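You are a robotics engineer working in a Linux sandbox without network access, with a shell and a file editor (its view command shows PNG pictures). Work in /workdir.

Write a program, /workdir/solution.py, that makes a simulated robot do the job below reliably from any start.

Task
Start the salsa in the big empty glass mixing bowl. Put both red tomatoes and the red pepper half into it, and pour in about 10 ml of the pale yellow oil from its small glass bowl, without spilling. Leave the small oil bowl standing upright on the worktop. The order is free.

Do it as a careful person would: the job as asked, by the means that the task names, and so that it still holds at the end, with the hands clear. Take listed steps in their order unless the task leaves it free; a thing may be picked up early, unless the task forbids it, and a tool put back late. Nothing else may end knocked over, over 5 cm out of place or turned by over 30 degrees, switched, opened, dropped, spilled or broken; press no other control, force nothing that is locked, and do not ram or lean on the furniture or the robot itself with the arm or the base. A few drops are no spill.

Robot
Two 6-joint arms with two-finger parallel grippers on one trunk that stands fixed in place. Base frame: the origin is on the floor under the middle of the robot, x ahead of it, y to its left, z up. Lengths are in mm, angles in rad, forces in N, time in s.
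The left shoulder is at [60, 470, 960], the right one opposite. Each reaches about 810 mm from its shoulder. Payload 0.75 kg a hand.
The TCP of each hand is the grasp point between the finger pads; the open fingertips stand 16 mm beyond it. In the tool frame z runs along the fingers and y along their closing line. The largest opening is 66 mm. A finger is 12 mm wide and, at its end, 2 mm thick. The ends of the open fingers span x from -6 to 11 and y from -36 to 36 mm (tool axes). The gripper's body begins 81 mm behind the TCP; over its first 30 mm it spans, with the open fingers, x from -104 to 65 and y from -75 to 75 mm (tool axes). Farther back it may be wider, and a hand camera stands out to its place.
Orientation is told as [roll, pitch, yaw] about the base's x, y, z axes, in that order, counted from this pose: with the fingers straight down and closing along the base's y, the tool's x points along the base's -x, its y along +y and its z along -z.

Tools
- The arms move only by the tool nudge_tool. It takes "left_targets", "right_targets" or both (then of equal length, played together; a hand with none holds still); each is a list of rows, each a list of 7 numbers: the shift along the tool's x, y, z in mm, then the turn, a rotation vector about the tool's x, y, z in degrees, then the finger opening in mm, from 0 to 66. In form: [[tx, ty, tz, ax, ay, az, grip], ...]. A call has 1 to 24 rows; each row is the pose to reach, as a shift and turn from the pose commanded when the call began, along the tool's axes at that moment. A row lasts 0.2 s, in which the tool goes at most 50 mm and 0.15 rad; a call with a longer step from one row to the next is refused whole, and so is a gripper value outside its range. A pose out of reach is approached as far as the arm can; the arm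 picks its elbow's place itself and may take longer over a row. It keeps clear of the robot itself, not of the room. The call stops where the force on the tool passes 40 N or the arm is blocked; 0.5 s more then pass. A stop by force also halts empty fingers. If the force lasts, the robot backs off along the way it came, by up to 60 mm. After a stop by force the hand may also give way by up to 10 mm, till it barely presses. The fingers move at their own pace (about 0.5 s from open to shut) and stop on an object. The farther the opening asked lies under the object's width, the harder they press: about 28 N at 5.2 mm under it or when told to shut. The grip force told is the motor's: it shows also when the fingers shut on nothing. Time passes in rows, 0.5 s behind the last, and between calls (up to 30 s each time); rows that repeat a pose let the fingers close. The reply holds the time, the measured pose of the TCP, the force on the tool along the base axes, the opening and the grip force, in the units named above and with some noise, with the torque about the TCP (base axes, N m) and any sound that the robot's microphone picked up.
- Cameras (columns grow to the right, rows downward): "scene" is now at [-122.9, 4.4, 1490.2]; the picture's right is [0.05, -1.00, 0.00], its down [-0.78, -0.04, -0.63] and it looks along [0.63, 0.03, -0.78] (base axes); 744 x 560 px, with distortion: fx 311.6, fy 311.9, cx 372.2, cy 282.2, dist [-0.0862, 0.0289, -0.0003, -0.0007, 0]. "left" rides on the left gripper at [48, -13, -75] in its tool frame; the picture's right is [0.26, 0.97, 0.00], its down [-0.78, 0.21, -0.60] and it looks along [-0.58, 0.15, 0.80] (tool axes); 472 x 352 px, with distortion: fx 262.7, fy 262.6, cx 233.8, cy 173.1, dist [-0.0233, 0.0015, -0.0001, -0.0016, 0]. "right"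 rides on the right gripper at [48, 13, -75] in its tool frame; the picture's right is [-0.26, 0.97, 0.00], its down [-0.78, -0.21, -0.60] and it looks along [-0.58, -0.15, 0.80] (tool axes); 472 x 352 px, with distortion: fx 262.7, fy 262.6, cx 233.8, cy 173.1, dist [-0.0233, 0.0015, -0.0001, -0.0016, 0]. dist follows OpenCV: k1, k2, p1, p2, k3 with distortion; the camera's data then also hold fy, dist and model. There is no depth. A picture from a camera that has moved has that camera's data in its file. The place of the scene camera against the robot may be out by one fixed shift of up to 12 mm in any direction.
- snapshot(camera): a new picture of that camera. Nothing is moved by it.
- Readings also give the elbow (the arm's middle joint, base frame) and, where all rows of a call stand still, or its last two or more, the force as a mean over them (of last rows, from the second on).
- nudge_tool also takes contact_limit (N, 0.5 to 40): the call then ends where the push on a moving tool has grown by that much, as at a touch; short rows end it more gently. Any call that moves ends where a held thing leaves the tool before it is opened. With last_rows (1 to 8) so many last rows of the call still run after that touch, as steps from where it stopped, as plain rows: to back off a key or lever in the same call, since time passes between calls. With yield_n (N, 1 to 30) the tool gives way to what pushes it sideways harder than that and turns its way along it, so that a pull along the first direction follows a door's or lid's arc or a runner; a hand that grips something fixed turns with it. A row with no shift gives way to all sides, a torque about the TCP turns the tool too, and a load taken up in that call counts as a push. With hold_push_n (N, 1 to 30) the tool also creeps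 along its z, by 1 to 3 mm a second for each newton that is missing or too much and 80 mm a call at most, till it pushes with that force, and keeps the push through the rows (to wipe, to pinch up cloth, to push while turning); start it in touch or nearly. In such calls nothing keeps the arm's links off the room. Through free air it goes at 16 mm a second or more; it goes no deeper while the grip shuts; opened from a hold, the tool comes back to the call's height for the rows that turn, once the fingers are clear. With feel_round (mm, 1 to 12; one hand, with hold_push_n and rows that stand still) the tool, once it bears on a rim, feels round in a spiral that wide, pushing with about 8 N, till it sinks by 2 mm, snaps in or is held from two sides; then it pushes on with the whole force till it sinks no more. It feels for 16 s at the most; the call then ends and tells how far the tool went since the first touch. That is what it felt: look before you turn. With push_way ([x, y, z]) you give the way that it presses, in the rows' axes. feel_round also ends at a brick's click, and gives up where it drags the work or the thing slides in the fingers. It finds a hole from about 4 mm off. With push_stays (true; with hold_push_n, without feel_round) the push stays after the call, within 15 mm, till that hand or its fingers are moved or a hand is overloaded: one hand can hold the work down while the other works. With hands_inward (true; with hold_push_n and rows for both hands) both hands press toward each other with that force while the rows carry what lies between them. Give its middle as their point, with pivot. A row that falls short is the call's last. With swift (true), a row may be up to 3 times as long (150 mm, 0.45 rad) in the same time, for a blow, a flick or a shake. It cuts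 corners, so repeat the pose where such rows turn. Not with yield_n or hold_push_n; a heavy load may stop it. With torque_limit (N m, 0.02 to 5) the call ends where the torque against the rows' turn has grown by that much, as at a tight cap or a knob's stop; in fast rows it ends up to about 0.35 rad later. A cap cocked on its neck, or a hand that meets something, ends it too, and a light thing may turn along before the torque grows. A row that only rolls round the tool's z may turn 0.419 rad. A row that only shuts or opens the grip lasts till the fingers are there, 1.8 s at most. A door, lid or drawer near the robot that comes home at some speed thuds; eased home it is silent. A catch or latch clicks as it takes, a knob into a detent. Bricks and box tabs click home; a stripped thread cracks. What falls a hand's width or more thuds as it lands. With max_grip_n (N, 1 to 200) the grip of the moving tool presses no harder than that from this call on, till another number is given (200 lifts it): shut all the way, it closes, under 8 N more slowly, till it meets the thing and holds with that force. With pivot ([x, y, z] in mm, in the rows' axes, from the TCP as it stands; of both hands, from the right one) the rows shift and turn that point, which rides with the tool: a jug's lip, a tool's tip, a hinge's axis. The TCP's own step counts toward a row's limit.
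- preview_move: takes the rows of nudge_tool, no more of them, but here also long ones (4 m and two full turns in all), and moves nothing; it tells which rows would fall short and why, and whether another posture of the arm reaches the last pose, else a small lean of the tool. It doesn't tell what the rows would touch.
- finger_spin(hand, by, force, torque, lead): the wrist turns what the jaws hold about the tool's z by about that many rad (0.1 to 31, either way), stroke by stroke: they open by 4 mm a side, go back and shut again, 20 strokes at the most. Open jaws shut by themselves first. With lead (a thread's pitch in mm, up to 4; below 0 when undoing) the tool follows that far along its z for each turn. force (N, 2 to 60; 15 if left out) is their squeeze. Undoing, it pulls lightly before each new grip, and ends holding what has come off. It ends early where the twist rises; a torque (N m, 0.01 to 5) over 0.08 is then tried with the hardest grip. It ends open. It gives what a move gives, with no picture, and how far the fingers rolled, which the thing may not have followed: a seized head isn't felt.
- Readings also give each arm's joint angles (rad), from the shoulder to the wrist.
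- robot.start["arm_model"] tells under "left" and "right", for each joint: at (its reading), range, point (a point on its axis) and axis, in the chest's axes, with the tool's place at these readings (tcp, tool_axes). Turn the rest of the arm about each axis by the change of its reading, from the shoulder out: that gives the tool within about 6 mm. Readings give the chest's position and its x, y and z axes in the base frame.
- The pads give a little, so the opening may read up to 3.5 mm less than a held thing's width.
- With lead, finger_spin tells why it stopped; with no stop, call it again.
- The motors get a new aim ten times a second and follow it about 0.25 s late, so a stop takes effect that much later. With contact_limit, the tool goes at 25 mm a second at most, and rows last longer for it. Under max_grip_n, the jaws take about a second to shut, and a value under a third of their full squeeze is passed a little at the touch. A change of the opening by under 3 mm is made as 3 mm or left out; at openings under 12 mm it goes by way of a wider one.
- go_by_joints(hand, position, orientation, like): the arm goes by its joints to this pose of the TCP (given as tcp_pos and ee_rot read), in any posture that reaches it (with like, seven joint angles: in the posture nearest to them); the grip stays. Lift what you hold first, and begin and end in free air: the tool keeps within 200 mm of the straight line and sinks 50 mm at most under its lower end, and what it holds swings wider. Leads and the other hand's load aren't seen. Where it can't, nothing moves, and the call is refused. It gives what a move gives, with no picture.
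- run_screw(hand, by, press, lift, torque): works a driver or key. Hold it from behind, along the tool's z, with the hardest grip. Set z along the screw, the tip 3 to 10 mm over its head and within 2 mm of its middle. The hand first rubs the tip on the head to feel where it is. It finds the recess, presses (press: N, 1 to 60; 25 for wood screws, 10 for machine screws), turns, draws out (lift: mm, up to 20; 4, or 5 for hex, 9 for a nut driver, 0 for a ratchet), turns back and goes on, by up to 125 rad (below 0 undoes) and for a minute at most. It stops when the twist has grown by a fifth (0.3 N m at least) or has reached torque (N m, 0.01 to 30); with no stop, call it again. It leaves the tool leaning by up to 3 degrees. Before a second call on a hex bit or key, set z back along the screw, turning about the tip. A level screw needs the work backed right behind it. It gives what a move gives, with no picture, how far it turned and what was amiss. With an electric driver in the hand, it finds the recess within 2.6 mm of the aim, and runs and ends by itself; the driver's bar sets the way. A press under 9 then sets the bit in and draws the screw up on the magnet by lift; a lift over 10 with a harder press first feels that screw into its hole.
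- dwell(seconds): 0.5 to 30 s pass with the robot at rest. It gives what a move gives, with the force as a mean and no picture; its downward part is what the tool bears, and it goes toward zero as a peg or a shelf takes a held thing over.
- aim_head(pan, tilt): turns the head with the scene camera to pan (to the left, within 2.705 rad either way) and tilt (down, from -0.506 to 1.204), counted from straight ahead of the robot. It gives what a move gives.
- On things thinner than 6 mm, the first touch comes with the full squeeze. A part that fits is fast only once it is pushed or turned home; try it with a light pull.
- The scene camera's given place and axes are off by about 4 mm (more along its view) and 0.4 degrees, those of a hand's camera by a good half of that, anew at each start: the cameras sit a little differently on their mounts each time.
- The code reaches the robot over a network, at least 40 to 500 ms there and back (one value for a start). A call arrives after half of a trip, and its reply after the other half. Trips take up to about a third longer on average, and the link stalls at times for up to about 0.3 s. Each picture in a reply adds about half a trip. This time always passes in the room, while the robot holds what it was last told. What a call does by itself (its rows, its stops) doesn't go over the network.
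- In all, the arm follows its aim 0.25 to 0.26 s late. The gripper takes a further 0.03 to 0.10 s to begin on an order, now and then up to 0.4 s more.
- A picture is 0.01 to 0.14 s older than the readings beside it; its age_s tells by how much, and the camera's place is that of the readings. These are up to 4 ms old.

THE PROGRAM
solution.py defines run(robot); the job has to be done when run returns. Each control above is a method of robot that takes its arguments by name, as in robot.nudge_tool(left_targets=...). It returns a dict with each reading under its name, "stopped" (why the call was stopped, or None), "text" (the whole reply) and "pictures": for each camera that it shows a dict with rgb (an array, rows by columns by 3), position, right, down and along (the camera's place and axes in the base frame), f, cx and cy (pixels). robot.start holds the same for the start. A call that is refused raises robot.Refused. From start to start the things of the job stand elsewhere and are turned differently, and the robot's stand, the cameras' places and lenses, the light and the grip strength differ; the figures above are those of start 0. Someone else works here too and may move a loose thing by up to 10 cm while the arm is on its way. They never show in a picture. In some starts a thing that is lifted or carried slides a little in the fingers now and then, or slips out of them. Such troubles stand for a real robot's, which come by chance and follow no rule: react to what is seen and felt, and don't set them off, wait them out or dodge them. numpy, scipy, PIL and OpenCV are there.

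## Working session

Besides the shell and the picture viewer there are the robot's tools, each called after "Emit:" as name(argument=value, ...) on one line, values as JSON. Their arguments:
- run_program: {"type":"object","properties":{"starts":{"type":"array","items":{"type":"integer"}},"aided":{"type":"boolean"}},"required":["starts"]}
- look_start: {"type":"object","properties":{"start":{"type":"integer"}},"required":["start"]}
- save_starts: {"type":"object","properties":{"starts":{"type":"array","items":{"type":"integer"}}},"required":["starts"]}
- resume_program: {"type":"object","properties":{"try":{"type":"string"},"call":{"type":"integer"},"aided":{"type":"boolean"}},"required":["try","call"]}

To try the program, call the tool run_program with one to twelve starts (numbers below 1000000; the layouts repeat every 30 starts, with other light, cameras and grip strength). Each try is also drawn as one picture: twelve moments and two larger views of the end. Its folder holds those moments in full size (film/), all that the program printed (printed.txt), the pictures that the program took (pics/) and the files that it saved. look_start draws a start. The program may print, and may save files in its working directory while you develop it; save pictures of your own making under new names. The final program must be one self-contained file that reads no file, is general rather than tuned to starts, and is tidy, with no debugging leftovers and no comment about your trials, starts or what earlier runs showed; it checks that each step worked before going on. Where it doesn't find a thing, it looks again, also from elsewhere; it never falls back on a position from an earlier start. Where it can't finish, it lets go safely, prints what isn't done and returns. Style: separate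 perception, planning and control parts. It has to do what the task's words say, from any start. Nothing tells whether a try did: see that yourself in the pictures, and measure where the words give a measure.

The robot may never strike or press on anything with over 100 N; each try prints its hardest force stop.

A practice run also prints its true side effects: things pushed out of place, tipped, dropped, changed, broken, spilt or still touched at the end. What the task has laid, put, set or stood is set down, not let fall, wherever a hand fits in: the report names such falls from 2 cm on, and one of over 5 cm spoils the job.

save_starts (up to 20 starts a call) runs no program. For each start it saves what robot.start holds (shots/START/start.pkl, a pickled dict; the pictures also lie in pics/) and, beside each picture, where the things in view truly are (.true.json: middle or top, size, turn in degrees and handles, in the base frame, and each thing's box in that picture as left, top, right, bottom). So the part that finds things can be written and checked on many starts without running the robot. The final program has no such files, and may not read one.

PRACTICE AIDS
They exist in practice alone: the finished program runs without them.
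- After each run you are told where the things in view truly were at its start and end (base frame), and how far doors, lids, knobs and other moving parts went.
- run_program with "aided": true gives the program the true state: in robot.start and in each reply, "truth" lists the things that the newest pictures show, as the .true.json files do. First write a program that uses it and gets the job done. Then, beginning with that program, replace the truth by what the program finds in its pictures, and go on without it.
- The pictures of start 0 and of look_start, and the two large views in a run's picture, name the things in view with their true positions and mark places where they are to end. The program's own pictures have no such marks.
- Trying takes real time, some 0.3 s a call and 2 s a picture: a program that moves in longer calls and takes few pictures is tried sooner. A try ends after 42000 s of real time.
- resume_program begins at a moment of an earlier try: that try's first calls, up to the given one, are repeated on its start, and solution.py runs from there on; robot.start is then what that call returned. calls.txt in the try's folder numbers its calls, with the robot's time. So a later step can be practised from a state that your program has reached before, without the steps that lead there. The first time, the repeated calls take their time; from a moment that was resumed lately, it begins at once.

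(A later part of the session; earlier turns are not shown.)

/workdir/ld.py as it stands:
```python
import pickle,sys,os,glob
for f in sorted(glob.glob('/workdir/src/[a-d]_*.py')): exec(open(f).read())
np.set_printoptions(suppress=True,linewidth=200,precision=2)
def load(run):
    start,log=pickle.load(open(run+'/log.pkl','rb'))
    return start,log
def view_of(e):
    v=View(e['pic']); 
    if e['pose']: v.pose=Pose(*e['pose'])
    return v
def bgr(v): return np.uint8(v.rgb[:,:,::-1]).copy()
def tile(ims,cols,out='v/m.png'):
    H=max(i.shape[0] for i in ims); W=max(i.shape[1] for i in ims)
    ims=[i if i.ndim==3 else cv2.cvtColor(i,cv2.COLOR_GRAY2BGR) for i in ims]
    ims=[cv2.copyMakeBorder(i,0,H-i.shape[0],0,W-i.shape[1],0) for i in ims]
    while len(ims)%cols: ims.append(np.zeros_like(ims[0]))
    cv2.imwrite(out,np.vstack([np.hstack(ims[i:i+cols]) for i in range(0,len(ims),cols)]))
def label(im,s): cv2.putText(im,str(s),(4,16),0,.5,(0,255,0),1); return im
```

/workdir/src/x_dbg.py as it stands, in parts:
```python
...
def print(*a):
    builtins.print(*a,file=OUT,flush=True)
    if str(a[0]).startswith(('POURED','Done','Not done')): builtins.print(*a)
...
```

```bash
cd /workdir; ls runs | tail -8; grep -n "Trying\|vegetable_shift\|TAKE\|LETGO\|release\|survey" runs/068_start66/log.txt | head -120
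```

```text
067_start46
067_start49
068_start52
068_start61
068_start63
068_start66
068_start69
068_start73
4:   survey True bowl [424. -96.] oil [ 394. -274.] [('pep', 277, -406), ('tom', 291, 210), ('tom', 495, 143)]
7:   survey True bowl [424. -96.] oil [ 390. -270.] [('pep', 278, -406), ('tom', 291, 210), ('tom', 495, 143)]
11:   survey True bowl [424. -96.] oil [ 390. -270.] [('pep', 278, -406), ('tom', 291, 210), ('tom', 495, 143)]
21:[21] TAKE oil bowl 3.5 30.5
27:   survey True bowl [422. -96.] oil [ 394. -273.] [('tom', 291, 210), ('pep', 278, -407), ('tom', 495, 142)]
29:   survey True bowl [424. -96.] oil [ 394. -273.] [('pep', 277, -406), ('tom', 291, 210), ('tom', 495, 143)]
37:[38] LETGO 3.1 -> 22.1
41:   survey True bowl [424. -96.] oil [ 396. -274.] [('pep', 278, -406), ('tom', 291, 210), ('tom', 495, 143)]
45:   survey True bowl [424. -96.] oil [ 392. -274.] [('pep', 278, -406), ('tom', 291, 210), ('tom', 495, 143)]
48:   survey True bowl [424. -96.] oil [ 396. -274.] [('pep', 277, -406), ('tom', 291, 210), ('tom', 495, 143)]
50:   release fall 24 at [  9. -41.  53.]
51:   release fall 2 at [-5. 34. 30.]
52:   release fall 2 at [-5. 34. 31.]
55:   survey True bowl [428. -96.] oil [ 396. -274.] [('tom', 292, 211), ('pep', 277, -406), ('tom', 495, 143)]
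59:   vegetable_shift [-3. -3.  0.]
62:   vegetable_shift [1. 1. 0.]
63:[61] TAKE tomato 48.6 0.8
65:   release fall 2 at [-5. 34. 31.]
68:   survey True bowl [424. -96.] oil [ 396. -274.] [('pep', 277, -406), ('tom', 495, 143)]
70:   survey True bowl [422. -98.] oil [ 396. -274.] [('pep', 277, -406), ('tom', 495, 143)]
72:[70] LETGO 46.8 -> 60.8
75:   survey True bowl [424. -96.] oil [ 396. -274.] [('pep', 277, -406), ('tom', 495, 143)]
77:   survey True bowl [424. -96.] oil [ 396. -274.] [('pep', 277, -406), ('tom', 495, 143)]
79:   release fall 22 at [ 35. -35.  51.]
80:   release fall 2 at [  0. -26.  30.]
83:   survey True bowl [424. -96.] oil [ 396. -274.] [('tom', 497, 143), ('pep', 277, -406)]
87:   vegetable_shift [1. 0. 0.]
90:   vegetable_shift [-1.  0.  0.]
91:[83] TAKE tomato 49.1 2.5
100:   vegetable_shift [-1.  0.  0.]
103:   vegetable_shift None
110:[108] LETGO 47.6 -> 65.7
113:   survey True bowl [424. -96.] oil [ 396. -274.] [('pep', 277, -406), ('tom', 496, 144)]
115:Trying again: the tomato is no longer where it was.
116:   survey True bowl [424. -96.] oil [ 396. -274.] [('pep', 277, -406), ('tom', 496, 144)]
117:   survey True bowl [424. -96.] oil [ 396. -274.] [('pep', 277, -406), ('tom', 497, 144)]
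119:   release fall 22 at [ 35. -35.  51.]
120:   release fall 2 at [ -0. -26.  30.]
123:   survey True bowl [424. -98.] oil [ 396. -274.] [('tom', 497, 144), ('pep', 277, -406)]
127:   vegetable_shift [1. 0. 0.]
130:   vegetable_shift [-1.  0.  0.]
131:[124] TAKE tomato 51.0 0.1
140:   vegetable_shift [0. 3. 0.]
143:   vegetable_shift None
150:[143] LETGO 48.1 -> 66.0
153:   survey True bowl [424. -96.] oil [ 396. -274.] [('pep', 277, -406), ('tom', 500, 142)]
155:Trying again: the tomato is no longer where it was.
156:   survey True bowl [424. -96.] oil [ 396. -274.] [('pep', 277, -406), ('tom', 500, 142)]
157:   survey True bowl [424. -96.] oil [ 396. -274.] [('pep', 277, -406), ('tom', 500, 142)]
159:   release fall 3 at [ -5. -34.  22.]
162:   survey True bowl [424. -96.] oil [ 396. -272.] [('pep', 279, -409), ('tom', 500, 142)]
166:   vegetable_shift [-1.  0.  0.]
169:   vegetable_shift [-1. -1.  0.]
170:[158] TAKE pepper half 54.2 3.8
172:   release fall 2 at [ 14. -31.  21.]
175:   survey True bowl [424. -96.] oil [ 396. -274.] [('tom', 500, 142)]
177:   survey True bowl [424. -96.] oil [ 396. -276.] [('tom', 500, 142)]
179:[168] LETGO 53.2 -> 66.0
182:   survey True bowl [426. -96.] oil [ 396. -274.] [('tom', 500, 142)]
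184:   survey True bowl [426. -96.] oil [ 396. -274.] [('tom', 500, 142)]
186:   release fall 38 at [50.  0. 67.]
187:   release fall 9 at [-42.   0.  37.]
190:   survey True bowl [426. -96.] oil [ 396. -274.] [('tom', 501, 143)]
194:   vegetable_shift [1. 0. 0.]
197:   vegetable_shift [-1.  0.  0.]
198:[185] TAKE tomato 49.1 2.7
207:   vegetable_shift [-3. -1.  0.]
210:   vegetable_shift None
217:[208] LETGO 47.8 -> 65.8
220:   survey True bowl [426. -96.] oil [ 396. -274.] [('tom', 501, 142)]
222:Trying again: the tomato is no longer where it was.
223:   survey True bowl [426. -96.] oil [ 396. -274.] [('tom', 501, 142)]
224:   survey True bowl [426. -96.] oil [ 396. -274.] [('tom', 501, 142)]
226:   release fall 36 at [-19. -46.  65.]
227:   release fall 7 at [-42.  -0.  35.]
230:   survey True bowl [426. -96.] oil [ 396. -274.] [('tom', 501, 143)]
234:   vegetable_shift [1. 0. 0.]
237:   vegetable_shift [-1.  0.  0.]
238:[226] TAKE tomato 50.6 0.0
247:   vegetable_shift [0. 1. 0.]
250:   vegetable_shift None
257:[249] LETGO 48.2 -> 66.0
260:   survey True bowl [426. -96.] oil [ 396. -274.] [('tom', 505, 142)]
262:Trying again: the tomato is no longer where it was.
263:   survey True bowl [426. -96.] oil [ 396. -274.] [('tom', 504, 142)]
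264:   survey True bowl [426. -96.] oil [ 396. -274.] [('tom', 505, 142)]
266:   release fall 38 at [50. -0. 67.]
267:   release fall 9 at [-42.   0.  37.]
270:   survey True bowl [426. -96.] oil [ 396. -274.] [('tom', 505, 143)]
274:   vegetable_shift [1. 0. 0.]
277:   vegetable_shift [-1. -1.  0.]
278:[264] TAKE tomato 51.2 0.3
287:   vegetable_shift [1. 1. 0.]
290:   vegetable_shift None
297:[287] LETGO 47.6 -> 65.7
300:   survey True bowl [426. -96.] oil [ 396. -274.] [('tom', 506, 139)]
302:Trying again: the tomato is no longer where it was.
303:   survey True bowl [426. -96.] oil [ 396. -274.] [('tom', 506, 139)]
304:   survey True bowl [426. -96.] oil [ 396. -274.] [('tom', 506, 139)]
306:   release fall 35 at [50.  0. 64.]
307:   release fall 6 at [-42.  -0.  35.]
310:   survey True bowl [426. -96.] oil [ 396. -274.] [('tom', 506, 140)]
314:   vegetable_shift [1. 0. 0.]
317:   vegetable_shift [-2. -1.  0.]
318:[305] TAKE tomato 50.8 0.4
327:   vegetable_shift [-1. -2.  0.]
330:   vegetable_shift [ 1. -1.  0.]
331:[319] TAKE tomato 49.0 1.5
332:[320] LETGO 48.8 -> 65.8
335:   release fall 5 at [-42.   0.  34.]
338:   survey True bowl [420. -96.] oil [ 396. -274.] []
340:   survey True bowl [420. -96.] oil [ 396. -274.] []
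342:[331] LETGO 47.3 -> 63.3
345:   survey True bowl [426. -96.] oil [ 396. -274.] []
347:   survey True bowl [426. -96.] oil [ 396. -274.] []
348:   survey True bowl [426. -96.] oil [ 396. -274.] []
```

```bash
cd /workdir; sed -n 91,112p runs/068_start66/log.txt; sed -n 318,335p runs/068_start66/log.txt; cat show.py; cat t56.py; python3 show.py runs/068_start66 1 4 hand_over
```

```text
[83] TAKE tomato 49.1 2.5
[84 169s] go take_vegetable l [ 467.  167. 1047.] lean 0.15 sp 44 calls 1 err [  1.   -0.8 -12.4] [0.8 1.4 0.3] w 47.6 F 10
[85 174s] go hand_over l [ 403.  -72. 1066.] lean 1.00 sp 49 calls 1 err [ 1.1  1.1 -1.5] [ 0.5 -0.2  0.4] w 47.6 F 15
[86] look l True upd [-0.5 -0.7  0.1] [ 0.1 -0.   0.2] scale 1.0075+-0.0029
[87 176s] go hand_over l [ 403.  -72. 1066.] lean 1.00 sp 49 calls 1 err [-1.3 -0.5  0.1] [-0.1  0.1 -0.1] w 47.6 F 26
[88 181s] go hand_over r [ 399. -143. 1101.] lean 1.00 sp 150 calls 1 err [-0.9  2.   1. ] [-0.3  0.4  0.4] w 65.8 F 6
[89] look r True upd [-0.2  1.6  0.6] [ 0.  -0.3  0. ] scale 1.0047+-0.0020
[90 184s] go hand_over r [ 399. -121. 1088.] lean 1.00 sp 152 calls 1 err [-0.6  0.7  0.8] [ 0.2 -0.  -0.1] w 65.8 F 7
[91] look r True upd [-0.3  1.6  2.5] [-0.1 -0.  -0. ] scale 1.0046+-0.0020
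   vegetable_shift [-1.  0.  0.]
[96 192s] go hand_over r [ 398.  -84. 1063.] lean 1.00 sp 149 calls 5 err [-0.6 -0.3  1. ] [ 0.2 -0.2  0.1] w 65.8 F 9
[97] look r True upd [0.4 2.5 1.5] [-0.2  0.   0. ] scale 1.0046+-0.0020
   vegetable_shift None
[98 195s] go park r [ 398. -139. 1103.] lean 0.99 sp 152 calls 1 err [-0.6 -1.   1.6] [0.1 0.  0. ] w 65.8 F 9
[99 200s] go park r [ 300. -470. 1160.] lean 0.00 sp 143 calls 1 err [-0.7 -1.1  1.9] [ 0.7 -0.7 -0.4] w 65.8 F 9
[100 205s] go put_down l [ 466.  167. 1047.] lean 0.15 sp 44 calls 1 err [ 1.2 -2.   2.1] [-0.6 -0.2 -0.2] w 47.6 F 5
[101] look l True upd [0.7 0.1 0.3] [-0.   0.  -0.1] scale 1.0075+-0.0028
[106 214s] go put_down l [500. 142. 940.] lean 0.15 sp 52 calls 5 err [-1.9  1.1  1. ] [0.1 0.2 0.1] w 47.6 F 25
[107 216s] go put_down l [500. 142. 928.] lean 0.15 sp 55 calls 1 err [-1.   1.   1.2] [-0.2  0.1  0. ] w 47.6 F 11
[108] LETGO 47.6 -> 65.7
[109 221s] go put_down l [ 471.  163. 1035.] lean 0.15 sp 44 calls 1 err [ 1.8 -0.9 -2. ] [-0.1  0.1 -0.1] w 65.7 F 7
[110 225s] go park l [ 300.  470. 1160.] lean 0.00 sp 140 calls 1 err [-3.7 -1.5  7.4] [-0.4 -2.1  0. ] w 65.7 F 16
[305] TAKE tomato 50.8 0.4
[306 624s] go take_vegetable l [ 472.  166. 1047.] lean 0.15 sp 42 calls 1 err [-0.5 -0.6  0.1] [ 0.1 -0.1 -0.2] w 48.8 F 9
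[307 630s] go hand_over l [ 405.  -72. 1066.] lean 1.00 sp 50 calls 1 err [0.1 1.9 1.5] [ 0.3 -0.6  0.3] w 48.8 F 6
[308] look l True upd [-1.   0.1 -0.3] [-0.1  0.  -0. ] scale 1.0103+-0.0020
[310 633s] go hand_over l [ 405.  -72. 1066.] lean 1.00 sp 48 calls 2 err [ 0.1 -0.6 -0.4] [-0.3  0.5 -0. ] w 48.8 F 11
[311 638s] go hand_over r [ 401. -143. 1101.] lean 1.00 sp 154 calls 1 err [-3.1  2.5 -2. ] [-0.4 -0.   0.5] w 66.0 F 6
[312] look r True upd [-0.5  2.2  0.3] [ 0.  -0.3 -0. ] scale 1.0047+-0.0015
[315 643s] go hand_over r [ 401. -121. 1088.] lean 1.00 sp 152 calls 3 err [-0.4  1.5 -0.2] [0.1 0.1 0.3] w 66.0 F 17
[316] look r True upd [-1.2  1.1  2.1] [-0.1 -0.1 -0.1] scale 1.0047+-0.0015
   vegetable_shift [-1. -2.  0.]
[317 646s] go hand_over r [ 400.  -86. 1063.] lean 1.00 sp 149 calls 1 err [-0.4 -0.1  0.1] [0.1 0.3 0.3] w 66.0 F 12
[318] look r True upd [-0.4  2.3  0.4] [-0.1 -0.1 -0.1] scale 1.0047+-0.0015
   vegetable_shift [ 1. -1.  0.]
[319] TAKE tomato 49.0 1.5
[320] LETGO 48.8 -> 65.8
[321 653s] go park l [ 405.  -13. 1104.] lean 1.00 sp 69 calls 1 err [1.1 0.2 3.8] [-0.2 -0.3  0.2] w 65.8 F 24
[322 657s] go park l [ 300.  470. 1160.] lean 0.00 sp 141 calls 1 err [-4.2 -2.1  7.8] [-0.8 -1.8 -0.4] w 65.8 F 15
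   release fall 5 at [-42.   0.  34.]
from ld import *
import re
# show.py run scale cols regex
start,log=load(sys.argv[1]); sc=float(sys.argv[2])
tile([label(cv2.resize(e['pic']['rgb'][:,:,::-1].copy(),None,fx=sc,fy=sc,interpolation=cv2.INTER_CUBIC if sc>1 else cv2.INTER_AREA),f"{e['n']} {e['tag']}") for e in log if "pic" in e and re.search(sys.argv[4],f"{e['n']} {e['tag']}")],int(sys.argv[3]))
from ld import *
import re
ims=[]
for s in sys.argv[3:]:
    start,log=load('runs/%s_start%s'%(sys.argv[1],s))
    for e in log:
        if 'pic' in e and e.get('side')!='scene' and re.search(sys.argv[2],e['tag']):
            im=bgr(view_of(e))[0:230,0:330]; im=cv2.resize(im,None,fx=.95,fy=.95,interpolation=cv2.INTER_AREA)
            ims.append(label(np.uint8(255*(im/255.)**.8),'%s %d %s %.1f'%(s,e['n'],e['tag'].split('/')[-1],e['width'])))
tile(ims,6)
```

View /workdir/v/m.png

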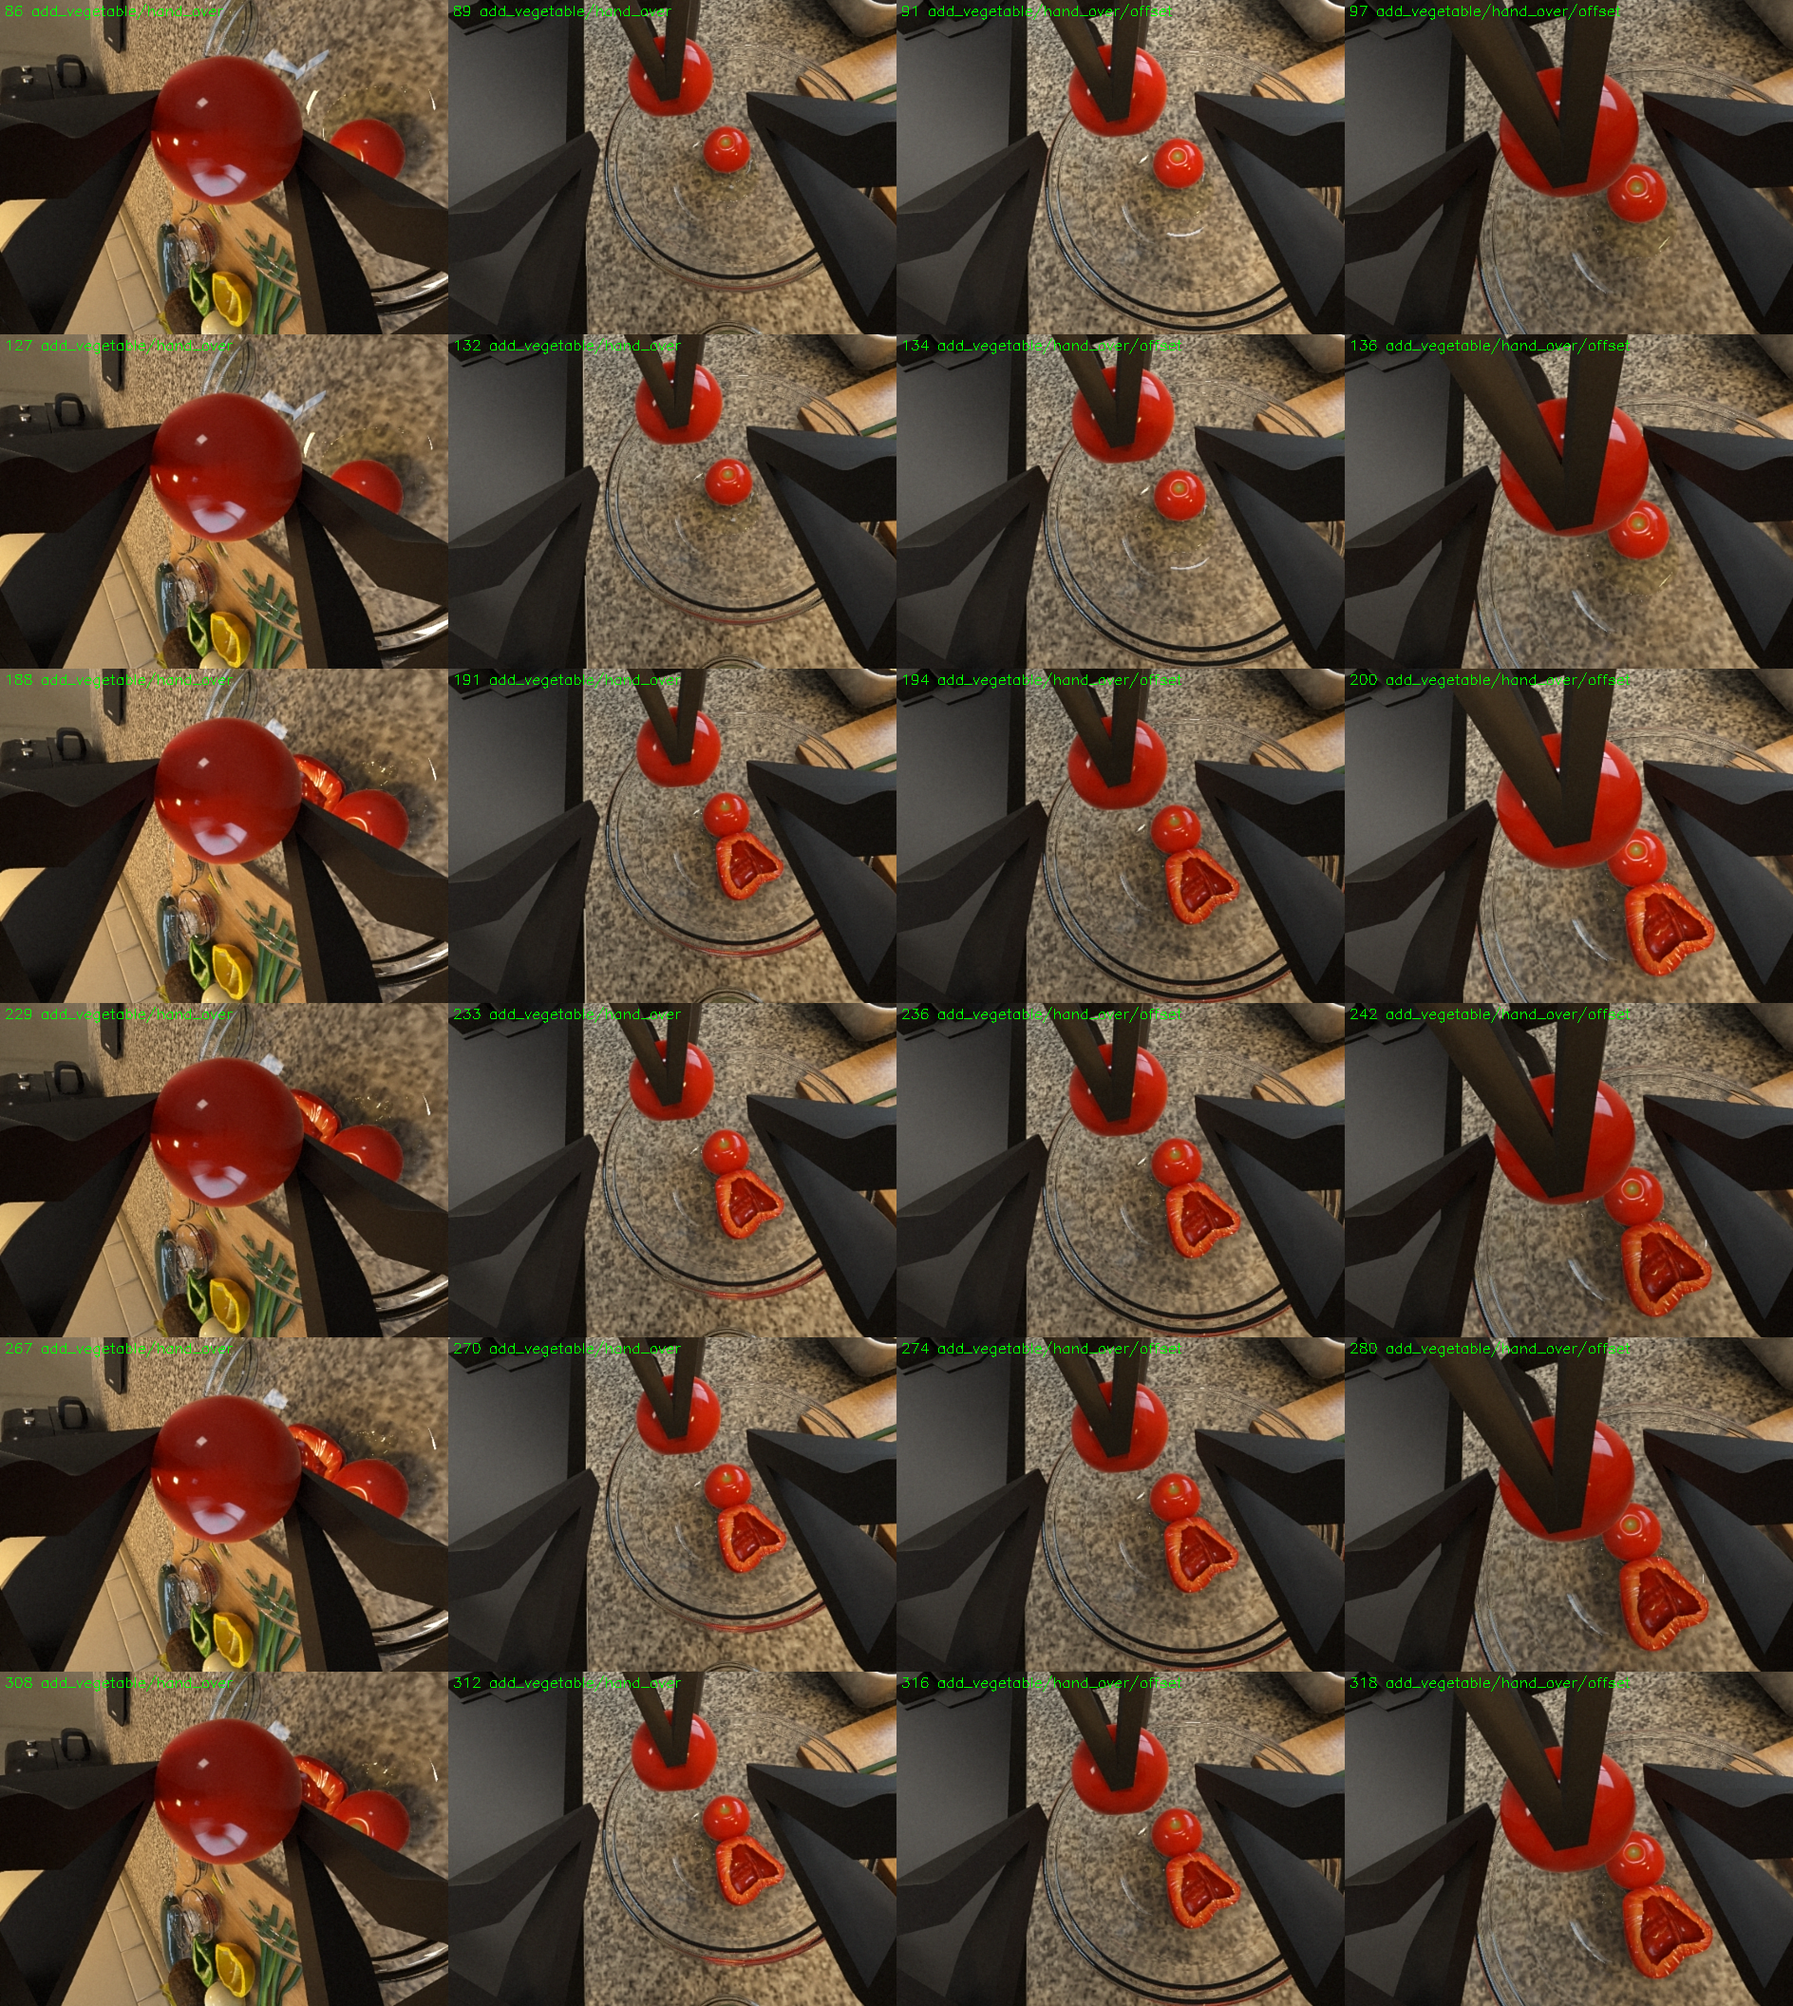

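```bash
cd /workdir; cat src/b_view.py; cat ld.py
```

```text
# ---------------------------------------------------------------- perception: pictures

def blur(image, sigma):
    return cv2.GaussianBlur(image, (0, 0), sigma)


def masked_blur(image, mask, sigma):
    mask = mask.astype(np.float32)
    return blur(image * mask, sigma) / (blur(mask, sigma) + 1e-4)


def plane_grid(low, high, step, z):
    x, y = np.meshgrid(np.arange(low[0], high[0], step), np.arange(low[1], high[1], step), indexing="ij")
    return np.stack([x, y, np.full(x.shape, float(z))], -1)


def peak_offset(before, at, after):
    bend = before - 2 * at + after
    return 0.5 * (before - after) / bend if bend < 0 else 0.0


class View:
    """One picture with its camera's pose."""

    def __init__(self, picture):
        self.rgb = picture["rgb"].astype(np.float32)
        # Greenness against the axis from lamp light to daylight: oil is above the worktop's value, red far below.
        self.tint = np.log(self.rgb + 8) @ np.float32([-0.6, 1.0, -0.4])
        self.grey = np.log(self.rgb.mean(2) + 8)
        axes = np.column_stack([picture["right"], picture["down"], picture["along"]])
        self.pose = Pose(picture["position"], Rotation.from_matrix(axes).as_matrix())
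        self.f = float(picture["f"])
        self.K = np.array([[self.f, 0, picture["cx"]], [0, picture.get("fy", self.f), picture["cy"]], [0, 0, 1]])
        self.dist = np.array(picture.get("dist", np.zeros(5)), float)
        smooth = blur(self.rgb.max(2), 2)
        lit = smooth > 0.42 * np.percentile(smooth, 85)
        self.free = cv2.erode(lit.astype(np.uint8), np.ones((5, 5), np.uint8)).astype(np.float32)

    def project(self, points):
        c = self.pose.inner(points)
        x, y = (np.clip(c[..., i] / np.maximum(c[..., 2], 1e-6), -2, 2) for i in (0, 1))
        k1, k2, p1, p2, k3 = self.dist
        r2 = x * x + y * y
        gain = 1 + r2 * (k1 + r2 * (k2 + r2 * k3))
        u = x * gain + 2 * p1 * x * y + p2 * (r2 + 2 * x * x)
        v = y * gain + 2 * p2 * x * y + p1 * (r2 + 2 * y * y)
        return np.stack([self.K[0, 0] * u + self.K[0, 2], self.K[1, 1] * v + self.K[1, 2]], -1)

    def rays(self, pixels):
        pixels = np.asarray(pixels, float)
        flat = cv2.undistortPointsIter(pixels.reshape(-1, 1, 2), self.K, self.dist, None, None, (3, 30, 1e-9))
        flat = flat.reshape(pixels.shape)
        return unit(np.concatenate([flat, np.ones_like(flat[..., :1])], -1) @ self.pose.R.T)

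    def on_plane(self, pixels, z):
        rays = self.rays(pixels)
        return self.pose.p + rays * (z - self.pose.p[2]) / np.minimum(rays[..., 2:], -1e-6)

    def sample(self, image, points, method=cv2.INTER_LINEAR):
        """The image's values at a two-dimensional array of points; 0 outside the picture."""
        pixels = self.project(points).astype(np.float32)
        return cv2.remap(image, pixels[..., 0], pixels[..., 1], method, borderMode=cv2.BORDER_CONSTANT)

    def shows(self, points):
        """Which points lie in the picture and not behind the robot's dark parts."""
        return self.sample(self.free, points) > 0.99


class Worktop:
    """A map of the worktop's speckle, in which a hand's camera finds its true pose."""

    STEP, HALF = 1.5, 16

    def __init__(self, view):
        self.points = plane_grid((120, -850), (1150, 850), self.STEP, TOP)
        self.known = view.shows(self.points)
        self.grain = self.grain_of(view.sample(view.grey, self.points, cv2.INTER_CUBIC), self.known, 0.5)

    @staticmethod
    def grain_of(grey, mask, fine):
        band = masked_blur(grey, mask, fine) - masked_blur(grey, mask, 3)
        band /= np.sqrt(masked_blur(band * band, mask, 9) + 1e-5)
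        return (np.clip(band, -2.5, 2.5) * mask).astype(np.float32)

    def matches(self, view, search, avoid):
        """Pairs of points: where the view's pose puts a patch of speckle, and where the map has it."""
        height = view.pose.p[2] - TOP
        far = 2.4 * height + 60
        middle = (view.pose.p[:2] - self.points[0, 0, :2]) / self.STEP
        i0, j0 = np.maximum(middle - far / self.STEP, 0).astype(int)
        i1, j1 = np.maximum(middle + far / self.STEP, 0).astype(int)
        points, grain = self.points[i0:i1, j0:j1], self.grain[i0:i1, j0:j1]
        half, edge = self.HALF, self.HALF + search
        if min(grain.shape) <= 2 * edge:
            return np.zeros((0, 3)), np.zeros((0, 3))
        rays = points - view.pose.p
        mask = view.shows(points) & (norm(rays) < far) & self.known[i0:i1, j0:j1]
        for centre, radius in avoid:
            mask &= norm(np.cross(unit(rays), centre - view.pose.p)) > radius
        grey = blur(view.grey, max(0.5, 0.5 * self.STEP * view.f / height))
        seen = self.grain_of(view.sample(grey, points), mask, 1.0)
        filled = cv2.boxFilter(mask.astype(np.float32), -1, (2 * half + 1,) * 2)
        stride = int(np.clip(np.sqrt(mask.sum() / 300), 6, 30))
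        here, there = [], []
        for i in range(edge, seen.shape[0] - edge, stride):
            for j in range(edge, seen.shape[1] - edge, stride):
                if filled[i, j] < 0.7:
                    continue
                fit = cv2.matchTemplate(grain[i - edge:i + edge + 1, j - edge:j + edge + 1],
                                        seen[i - half:i + half + 1, j - half:j + half + 1], cv2.TM_CCORR_NORMED)
                a, b = np.unravel_index(fit.argmax(), fit.shape)
                if 0 < min(a, b) and max(a, b) < 2 * search and fit[a, b] > (0.3 if search > 10 else 0.45):
                    shift = [a + peak_offset(*fit[a - 1:a + 2, b]) - search,
                             b + peak_offset(*fit[a, b - 1:b + 2]) - search, 0]
                    here.append(points[i, j])
                    there.append(points[i, j] + self.STEP * np.array(shift))
        return np.reshape(here, (-1, 3)), np.reshape(there, (-1, 3))

    def locate(self, view, rough, avoid=()):
        """Corrects the view's pose. Returns the correction's covariance, or None with the pose unchanged."""
        given = view.pose
        for search, tolerance in ([(36, 3.5)] if rough else []) + [(7, 1.5), (3, 1.0)]:
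            here, there = self.matches(view, search, avoid)
            good = cv2.findHomography(here[:, :2], there[:, :2], cv2.RANSAC, tolerance)[1] if len(here) > 15 else None
            if good is None or good.sum() < 15:
                view.pose = given
                return None
            good = good.ravel() > 0
            rays, there = view.pose.inner(here[good]), there[good]

            def misses(x):
                p, world = given.p + x[:3], rays @ (turn(x[3:]) @ given.R).T
                hits = p + world * (TOP - p[2]) / world[:, 2:]
                return np.r_[(hits - there)[:, :2].ravel() / 0.5, x[:3] / 20, x[3:] / 0.1]

            fit = least_squares(misses, np.zeros(6), loss="soft_l1", x_scale=[1, 1, 1, 0.005, 0.005, 0.005])
            view.pose = Pose(given.p + fit.x[:3], turn(fit.x[3:]) @ given.R)
        return 12 * np.linalg.inv(fit.jac.T @ fit.jac)


def fingertips(view, camera_on_tool, mirror):
    """Pairs of an open fingertip's place on the tool and the pixel at which the picture shows it."""
    outlines = np.array([[(14.9, -42, -10.5), (8.2, -33.2, 16), (-0.7, -33.2, 16), (-12.6, -37, -6)],
                         [(14.5, 42, -8.9), (8.7, 33.4, 16), (-1.1, 33, 16), (-11.8, 37, -24.1)]]) * [1, mirror, 1]
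    half, search = 28, 16
    dark = np.clip((np.log(0.5 * np.percentile(view.rgb.mean(2), 85) + 8) - view.grey) / 0.5 + 0.5, 0, 1)
    pairs = []
    for outline in outlines:
        tip = outline[1:3].mean(0)
        pixels = view.project(view.pose.outer(camera_on_tool.inner(np.vstack([outline, tip]))))
        u, v = np.round(pixels[4]).astype(int)
        shape = np.zeros((8 * (2 * half + 1),) * 2, np.float32)
        cv2.fillPoly(shape, [np.round((pixels[:4] - (u, v) + half + 0.5) * 8 - 0.5).astype(np.int32)], 1.0)
        shape = cv2.resize(shape, None, fx=1 / 8, fy=1 / 8, interpolation=cv2.INTER_AREA)
        window = cv2.getRectSubPix(dark.astype(np.float32), (2 * (half + search) + 1,) * 2, (float(u), float(v)))
        fit = cv2.matchTemplate(window, shape, cv2.TM_CCOEFF_NORMED)
        a, b = np.unravel_index(fit.argmax(), fit.shape)
        if fit[a, b] > 0.85 and 0 < min(a, b) and max(a, b) < 2 * search:
            shift = [b + peak_offset(*fit[a, b - 1:b + 2]) - search, a + peak_offset(*fit[a - 1:a + 2, b]) - search]
            pairs.append((tip, pixels[4] + shift))
    return pairs


class Calibration:
    """A Kalman filter for the gap between an arm's readings and its pose on the worktop's map.

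    Its state: six joint offsets, the map's shift, turn and scale, and the shift and turn of the camera on its mount.
    """

    SPREAD = np.r_[0.02, 0.01, 0.01, 0.05, 0.05, 0.03, [10.0] * 3, [0.007] * 3, 0.015, 1.6, 1.6, 3.0, [0.004] * 3]
    DRIFT = np.r_[[0.001] * 6, [0.8] * 3, [0.0] * 10]
    NOISE = np.r_[[0.4] * 3, [0.0015] * 3]
    MIDDLE = np.array([450.0, 0.0, TOP])

    def __init__(self, chain, mount):
        self.chain, self.mount = chain, mount
        self.x, self.cov, self.count = np.zeros(19), np.diag(self.SPREAD ** 2), 0

    def on_map(self, pose):
        R = turn(self.x[9:12])
        return Pose(self.MIDDLE + self.x[6:9] + self.scale() * R @ (pose.p - self.MIDDLE), R @ pose.R)

    def tool(self, q):
        return self.on_map(self.chain.forward(q + self.x[:6])[0])

    def shoulder(self):
        return self.on_map(Pose(self.chain.shoulder, np.eye(3))).p

    def scale(self):
        return 1 + self.x[12]

    def reach(self):
        return self.chain.reach * self.scale()

    def joints(self, pose, q=None):
        """The readings (near q, if given) at which the tool truly has this pose, or None."""
        R = turn(self.x[9:12]).T
        plain = Pose(self.MIDDLE + R @ (pose.p - self.MIDDLE - self.x[6:9]) / self.scale(), R @ pose.R)
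        q = self.chain.posture(plain) if q is None else self.chain.inverse(plain, q + self.x[:6])
        return None if q is None else q - self.x[:6]

    def camera_on_tool(self):
        return self.mount @ Pose(self.x[13:16], turn(self.x[16:19]))

    def camera(self, q):
        return self.tool(q) @ self.camera_on_tool()

    def learn(self, q, seen, seen_cov):
        expected = self.camera(q)
        _, axes, points = self.chain.forward(q + self.x[:6])
        lever, none = expected.p - self.MIDDLE, np.zeros((3, 3))
        H = np.block([[np.cross(axes, expected.p - points).T, np.eye(3), np.cross(np.eye(3), lever).T,
                       lever[:, None], expected.R, none],
                      [axes.T, none, np.eye(3), np.zeros((3, 1)), none, expected.R]])
        miss = np.r_[seen.p - expected.p, turn_of(seen.R @ expected.R.T)]
        self.cov = self.cov + np.diag(self.DRIFT ** 2)
        self.update(H, miss, seen_cov + np.diag(self.NOISE ** 2))
        self.count += 1

    def learn_fingertip(self, view, tip, pixel):
        def shown(x):
            return view.project(view.pose.outer((self.mount @ Pose(x[:3], turn(x[3:]))).inner(tip)))

        H = np.zeros((2, 19))
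        H[:, 13:] = np.column_stack([(shown(self.x[13:] + step) - shown(self.x[13:])) / 1e-4 for step in 1e-4 * np.eye(6)])
        self.update(H, pixel - shown(self.x[13:]), np.eye(2) * 1.2 ** 2)

    def update(self, H, miss, noise):
        gain = self.cov @ H.T @ np.linalg.inv(H @ self.cov @ H.T + noise)
        self.x, self.cov = self.x + gain @ miss, (np.eye(19) - gain @ H) @ self.cov
import pickle,sys,os,glob
for f in sorted(glob.glob('/workdir/src/[a-d]_*.py')): exec(open(f).read())
np.set_printoptions(suppress=True,linewidth=200,precision=2)
def load(run):
    start,log=pickle.load(open(run+'/log.pkl','rb'))
    return start,log
def view_of(e):
    v=View(e['pic']); 
    if e['pose']: v.pose=Pose(*e['pose'])
    return v
def bgr(v): return np.uint8(v.rgb[:,:,::-1]).copy()
def tile(ims,cols,out='v/m.png'):
    H=max(i.shape[0] for i in ims); W=max(i.shape[1] for i in ims)
    ims=[i if i.ndim==3 else cv2.cvtColor(i,cv2.COLOR_GRAY2BGR) for i in ims]
    ims=[cv2.copyMakeBorder(i,0,H-i.shape[0],0,W-i.shape[1],0) for i in ims]
    while len(ims)%cols: ims.append(np.zeros_like(ims[0]))
    cv2.imwrite(out,np.vstack([np.hstack(ims[i:i+cols]) for i in range(0,len(ims),cols)]))
def label(im,s): cv2.putText(im,str(s),(4,16),0,.5,(0,255,0),1); return im
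```

```bash
cd /workdir; for s in 52 61; do echo == $s; grep -n -B9 -A14 "slipped" runs/068_start$s/log.txt | cut -c1-200; done
```

```text
== 52
138-   survey True bowl [ 468. -136.] oil [ 562. -334.] []
139-[130 268s] go enter_bowl r [ 455. -153.  968.] lean 0.00 sp 63 calls 2 err [ 0.4 -0.8 -0.5] [-0.1 -0.   0.2] w 52.4 F 6
140-   survey True bowl [ 468. -136.] oil [ 560. -336.] []
141-  [132] TEXT stopped in row 9 (right hand): the held thing left the tool; the commanded pose is now the measured one
142-[133 275s] go park r [ 442. -163. 1046.] lean 0.01 sp 45 calls 1 err [-0.6 -0.4 -5.1] [-0.5  0.3  0. ] w 48.3 F 8
143-  [134] TEXT heard: thud
144-[134 278s] go park r [ 300. -470. 1160.] lean 0.00 sp 150 calls 1 err [-4.3 -1.7  3.4] [ 1.2 -0.5  0.5] w 66.0 F 14
145-   survey True bowl [ 468. -136.] oil [ 560. -336.] []
146-   bowl_contents (np.float64(7804.0), [array([ -2., -18.]), array([ 34., -26.]), array([ 4., 26.]), array([-48.,  -8.]), array([ 60., -38.])])
147:Trying again: the pepper half slipped out of the right hand.
148-   survey True bowl [ 468. -138.] oil [ 562. -334.] []
149-   survey True bowl [ 468. -138.] oil [ 560. -336.] []
150-   survey True bowl [ 468. -138.] oil [ 560. -336.] []
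151:POURED [29.1, 20.7] [28.5, 28.8] ['the pepper half slipped out of the right hand']
152-Done, with 8.4 ml of oil.
== 61
148-   vegetable_shift [ 0. -1.  0.]
149-[130] TAKE pepper half 54.6 5.8
150-[131 258s] go take_vegetable r [ 286. -303. 1043.] lean 0.00 sp 202 calls 1 err [-0.4 -2.8 -1.9] [-0.1  0.6  0.2] w 54.2 F 9
151-   release fall 2 at [-5. 34. 21.]
152-  [132] TEXT heard: thud
153-  [132] TEXT stopped in row 7 (right hand): the held thing left the tool; the commanded pose is now the measured one
154-[133 266s] go park r [ 300. -470. 1160.] lean 0.00 sp 136 calls 1 err [-0.4 -0.8  0.4] [ 0.3 -0.   0.1] w 65.5 F 14
155-   survey True bowl [382. -68.] oil [ 444. -256.] [('pep', 353, -455)]
156-   bowl_contents (np.float64(4820.0), [array([ 38., -22.]), array([-22., -28.]), array([ 10., -24.])])
157:Trying again: the pepper half slipped out of the right hand.
158-   survey True bowl [382. -68.] oil [ 446. -254.] [('pep', 353, -455)]
159-   survey True bowl [382. -68.] oil [ 444. -256.] [('pep', 353, -455)]
160-   bowl_contents (np.float64(4820.0), [array([ 38., -22.]), array([-22., -28.]), array([ 10., -24.])])
161-   release fall 2 at [-5. 34. 21.]
162-[137 271s] go look_at r [ 374. -449. 1047.] lean 0.30 sp 134 calls 1 err [1.9 0.2 1.8] [ 0.  -0.5 -0.1] w 65.5 F 6
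163-[138] look r True upd [ 0.1  0.9 -0.8] [-0.1  0.   0. ] scale 0.9965+-0.0021
164-   survey True bowl [382. -68.] oil [ 444. -256.] [('pep', 364, -463)]
165-[140 275s] go take_vegetable r [ 371. -462. 1034.] lean 0.00 sp 186 calls 1 err [-0.4  1.1 -1.5] [-0.1  0.8  0.3] w 65.5 F 16
166-[141 277s] go take_vegetable r [ 371. -462.  978.] lean 0.00 sp 223 calls 1 err [-0.5  0.2 -1.1] [ 0.2 -0.1 -0.5] w 65.5 F 7
167-[142] look r True upd [ 0.6  0.1 -0.5] [-0.1  0.1  0. ] scale 0.9967+-0.0021
168-   vegetable_shift [-4.  1.  0.]
169-[143 281s] go take_vegetable r [ 367. -461.  926.] lean 0.00 sp 251 calls 1 err [1.  0.9 0.2] [0.1 0.1 0.1] w 65.5 F 6
170-[144] look r True upd [ 0.  -0.2 -0.1] [-0.   0.1  0. ] scale 0.9968+-0.0021
171-   vegetable_shift [-3.  2.  0.]
--
179-   survey True bowl [386. -66.] oil [ 444. -256.] []
180-[153 302s] go lay_in_bowl r [376. -36. 934.] lean 0.15 sp 63 calls 1 err [0.4 0.  1.8] [ 0.  -0.1  0.4] w 57.3 F 13
181-[154] LETGO 57.3 -> 66.0
182-[155 307s] go lay_in_bowl r [ 357.  -61. 1047.] lean 0.15 sp 44 calls 1 err [ 0.8  1.7 -7. ] [-0.6  0.3 -0.5] w 66.0 F 9
183-[156 312s] go park r [ 300. -470. 1160.] lean 0.00 sp 138 calls 1 err [-3.9 -0.6  2.5] [ 1.1 -1.1  0.4] w 66.0 F 14
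184-   survey True bowl [384. -68.] oil [ 446. -256.] []
185-   bowl_contents (np.float64(8220.0), [array([ 0., 14.]), array([ 32., -20.]), array([-24., -26.]), array([-16.,  38.]), array([ 60., -28.]), array([  4., -16.])])
186-   survey True bowl [384. -68.] oil [ 446. -256.] []
187-   survey True bowl [384. -68.] oil [ 446. -256.] []
188:POURED [28.6, 22.3, 16.5] [28.7, 28.7] ['the pepper half slipped out of the right hand']
189-Done, with 12.1 ml of oil.
```

```bash
cd /workdir; ls runs/068_start52 runs/068_start52/film; sed -n 120,146p runs/068_start52/log.txt | cut -c1-200; cat runs/068_start52/printed.txt; python3 - <<'E'
import pickle
C=pickle.load(open('runs/068_start52/calls.pkl','rb'))
for n,name,kw,rep in C:
    if n>=122: print(n,len(kw.get('right_targets',[])),kw.get('right_targets',[[0]*7])[-1][-1],{k:v for k,v in rep.items() if k in('t','right_tcp_pos','right_width','right_finger_force','right_contact_force','stopped')})
E
```

```text
runs/068_start52:
calls.pkl
calls.txt
film
film.png
log.pkl
log.txt
pics
printed.txt
solution.py

runs/068_start52/film:
00_0s.png
01_17s.png
02_53s.png
03_76s.png
04_95s.png
05_113s.png
06_152s.png
07_171s.png
08_217s.png
09_238s.png
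10_279s.png
11_281s.png
   survey True bowl [ 468. -138.] oil [ 560. -336.] [('pep', 381, -331)]
   bowl_contents (np.float64(4100.0), [array([ 2., 28.])])
   release fall 2 at [ -0. -26.  21.]
[116 242s] go look_at r [ 404. -324. 1043.] lean 0.30 sp 101 calls 1 err [0.4 0.2 0.1] [-0.3 -0.6 -0.2] w 63.9 F 17
[117] look r True upd [ 1.8  1.2 -2.4] [ 0.1 -0.1  0.1] scale 1.0103+-0.0020
   survey True bowl [ 468. -138.] oil [ 560. -336.] [('pep', 384, -333)]
[119 247s] go take_vegetable r [ 396. -334. 1034.] lean 0.00 sp 158 calls 1 err [ 0.3  1.8 -2.2] [-0.1  0.2  0.6] w 63.9 F 17
[120 250s] go take_vegetable r [ 396. -334.  978.] lean 0.00 sp 189 calls 1 err [0.2 0.8 0.9] [ 0.1 -0.1 -0.4] w 63.9 F 5
[121] look r True upd [ 0.7  0.4 -1.1] [-0.   0.1  0.1] scale 1.0104+-0.0019
   vegetable_shift [0. 0. 0.]
[122 253s] go take_vegetable r [ 396. -334.  926.] lean 0.00 sp 213 calls 1 err [ 0.9 -0.2  0.1] [0.  0.2 0.4] w 63.9 F 6
[123] look r True upd [ 0.2  0.3 -0.4] [-0.  0.  0.] scale 1.0104+-0.0019
   vegetable_shift [ 0. -1.  0.]
[124] TAKE pepper half 53.7 6.0
[125 258s] go take_vegetable r [ 396. -334. 1043.] lean 0.00 sp 155 calls 1 err [-0.2 -0.7 -3.9] [-0.1  0.7 -0.4] w 53.6 F 8
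   release fall 2 at [-22. -26.  20.]
[126 262s] go enter_bowl r [ 442. -164. 1043.] lean 0.00 sp 44 calls 1 err [-0.2  0.6  2.7] [-0.1 -0.2 -0.4] w 52.7 F 25
[127] look r True upd [ 0.3 -0.1  0.6] [ 0.  -0.1 -0. ] scale 1.0104+-0.0018
   survey True bowl [ 468. -136.] oil [ 562. -334.] []
[130 268s] go enter_bowl r [ 455. -153.  968.] lean 0.00 sp 63 calls 2 err [ 0.4 -0.8 -0.5] [-0.1 -0.   0.2] w 52.4 F 6
   survey True bowl [ 468. -136.] oil [ 560. -336.] []
  [132] TEXT stopped in row 9 (right hand): the held thing left the tool; the commanded pose is now the measured one
[133 275s] go park r [ 442. -163. 1046.] lean 0.01 sp 45 calls 1 err [-0.6 -0.4 -5.1] [-0.5  0.3  0. ] w 48.3 F 8
  [134] TEXT heard: thud
[134 278s] go park r [ 300. -470. 1160.] lean 0.00 sp 150 calls 1 err [-4.3 -1.7  3.4] [ 1.2 -0.5  0.5] w 66.0 F 14
   survey True bowl [ 468. -136.] oil [ 560. -336.] []
   bowl_contents (np.float64(7804.0), [array([ -2., -18.]), array([ 34., -26.]), array([ 4., 26.]), array([-48.,  -8.]), array([ 60., -38.])])
POURED [29.1, 20.7] [28.5, 28.8] ['the pepper half slipped out of the right hand']
Done, with 8.4 ml of oil.
122 10 66.0 {'stopped': None, 't': 252.8, 'right_tcp_pos': [395.1, -315.5, 926.1], 'right_contact_force': [1.5, 0.2, 5.4], 'right_width': 63.9, 'right_finger_force': 0.1}
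124 3 0.0 {'stopped': None, 't': 254.7, 'right_tcp_pos': [393.6, -315.9, 924.8], 'right_contact_force': [-0.6, 0.1, 5.4], 'right_width': 53.7, 'right_finger_force': 6.0}
125 12 0.0 {'stopped': None, 't': 257.8, 'right_tcp_pos': [393.1, -316.1, 1038.4], 'right_contact_force': [2.2, 0.3, -7.7], 'right_width': 53.6, 'right_finger_force': 4.8}
126 16 0.0 {'stopped': None, 't': 262.3, 'right_tcp_pos': [436.1, -145.7, 1045.7], 'right_contact_force': [-16.9, -14.7, -10.0], 'right_width': 52.7, 'right_finger_force': 3.0}
129 11 0.0 {'stopped': None, 't': 266.7, 'right_tcp_pos': [450.8, -134.3, 972.1], 'right_contact_force': [3.2, 2.1, 8.4], 'right_width': 52.4, 'right_finger_force': 2.9}
130 4 0.0 {'stopped': None, 't': 268.2, 'right_tcp_pos': [449.4, -135.8, 967.6], 'right_contact_force': [-3.8, -2.8, 3.9], 'right_width': 52.4, 'right_finger_force': 2.7}
132 9 0.0 {'stopped': 'stopped in row 9 (right hand): the held thing left the tool; the commanded pose is now the measured one', 't': 271.6, 'right_tcp_pos': [447.4, -133.8, 932.0], 'right_contact_force': [-3.7, -1.7, -1.1], 'right_width': 48.5, 'right_finger_force': 5.0}
133 12 0.0 {'stopped': None, 't': 274.8, 'right_tcp_pos': [436.2, -145.6, 1040.5], 'right_contact_force': [2.7, 1.0, -7.5], 'right_width': 48.3, 'right_finger_force': 5.2}
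134 14 66.0 {'stopped': None, 't': 278.3, 'right_tcp_pos': [297.8, -455.1, 1160.8], 'right_contact_force': [11.0, 0.9, 7.8], 'right_width': 66.0, 'right_finger_force': 0.0}
```

```bash
cd /workdir; ls runs/068_start52/*.png; tail -30 runs/068_start52/calls.txt | cut -c1-220
```

```text
runs/068_start52/film.png
109 225.3 s snapshot
110 228.2 s nudge_tool
111 229.7 s nudge_tool
112 232.9 s nudge_tool
113 236.4 s nudge_tool
114 236.7 s snapshot
115 237.7 s snapshot
116 242.2 s nudge_tool
117 242.4 s snapshot
118 243.1 s snapshot
119 247.3 s nudge_tool
120 249.5 s nudge_tool
121 249.7 s snapshot
122 252.8 s nudge_tool
123 253.0 s snapshot
124 254.7 s nudge_tool
125 257.8 s nudge_tool
126 262.3 s nudge_tool
127 262.5 s snapshot
128 263.4 s snapshot
129 266.7 s nudge_tool
130 268.2 s nudge_tool
131 268.4 s snapshot
132 271.6 s nudge_tool
133 274.8 s nudge_tool
134 278.3 s nudge_tool
135 278.5 s snapshot
136 279.3 s snapshot
137 280.1 s snapshot
138 280.8 s snapshot
```

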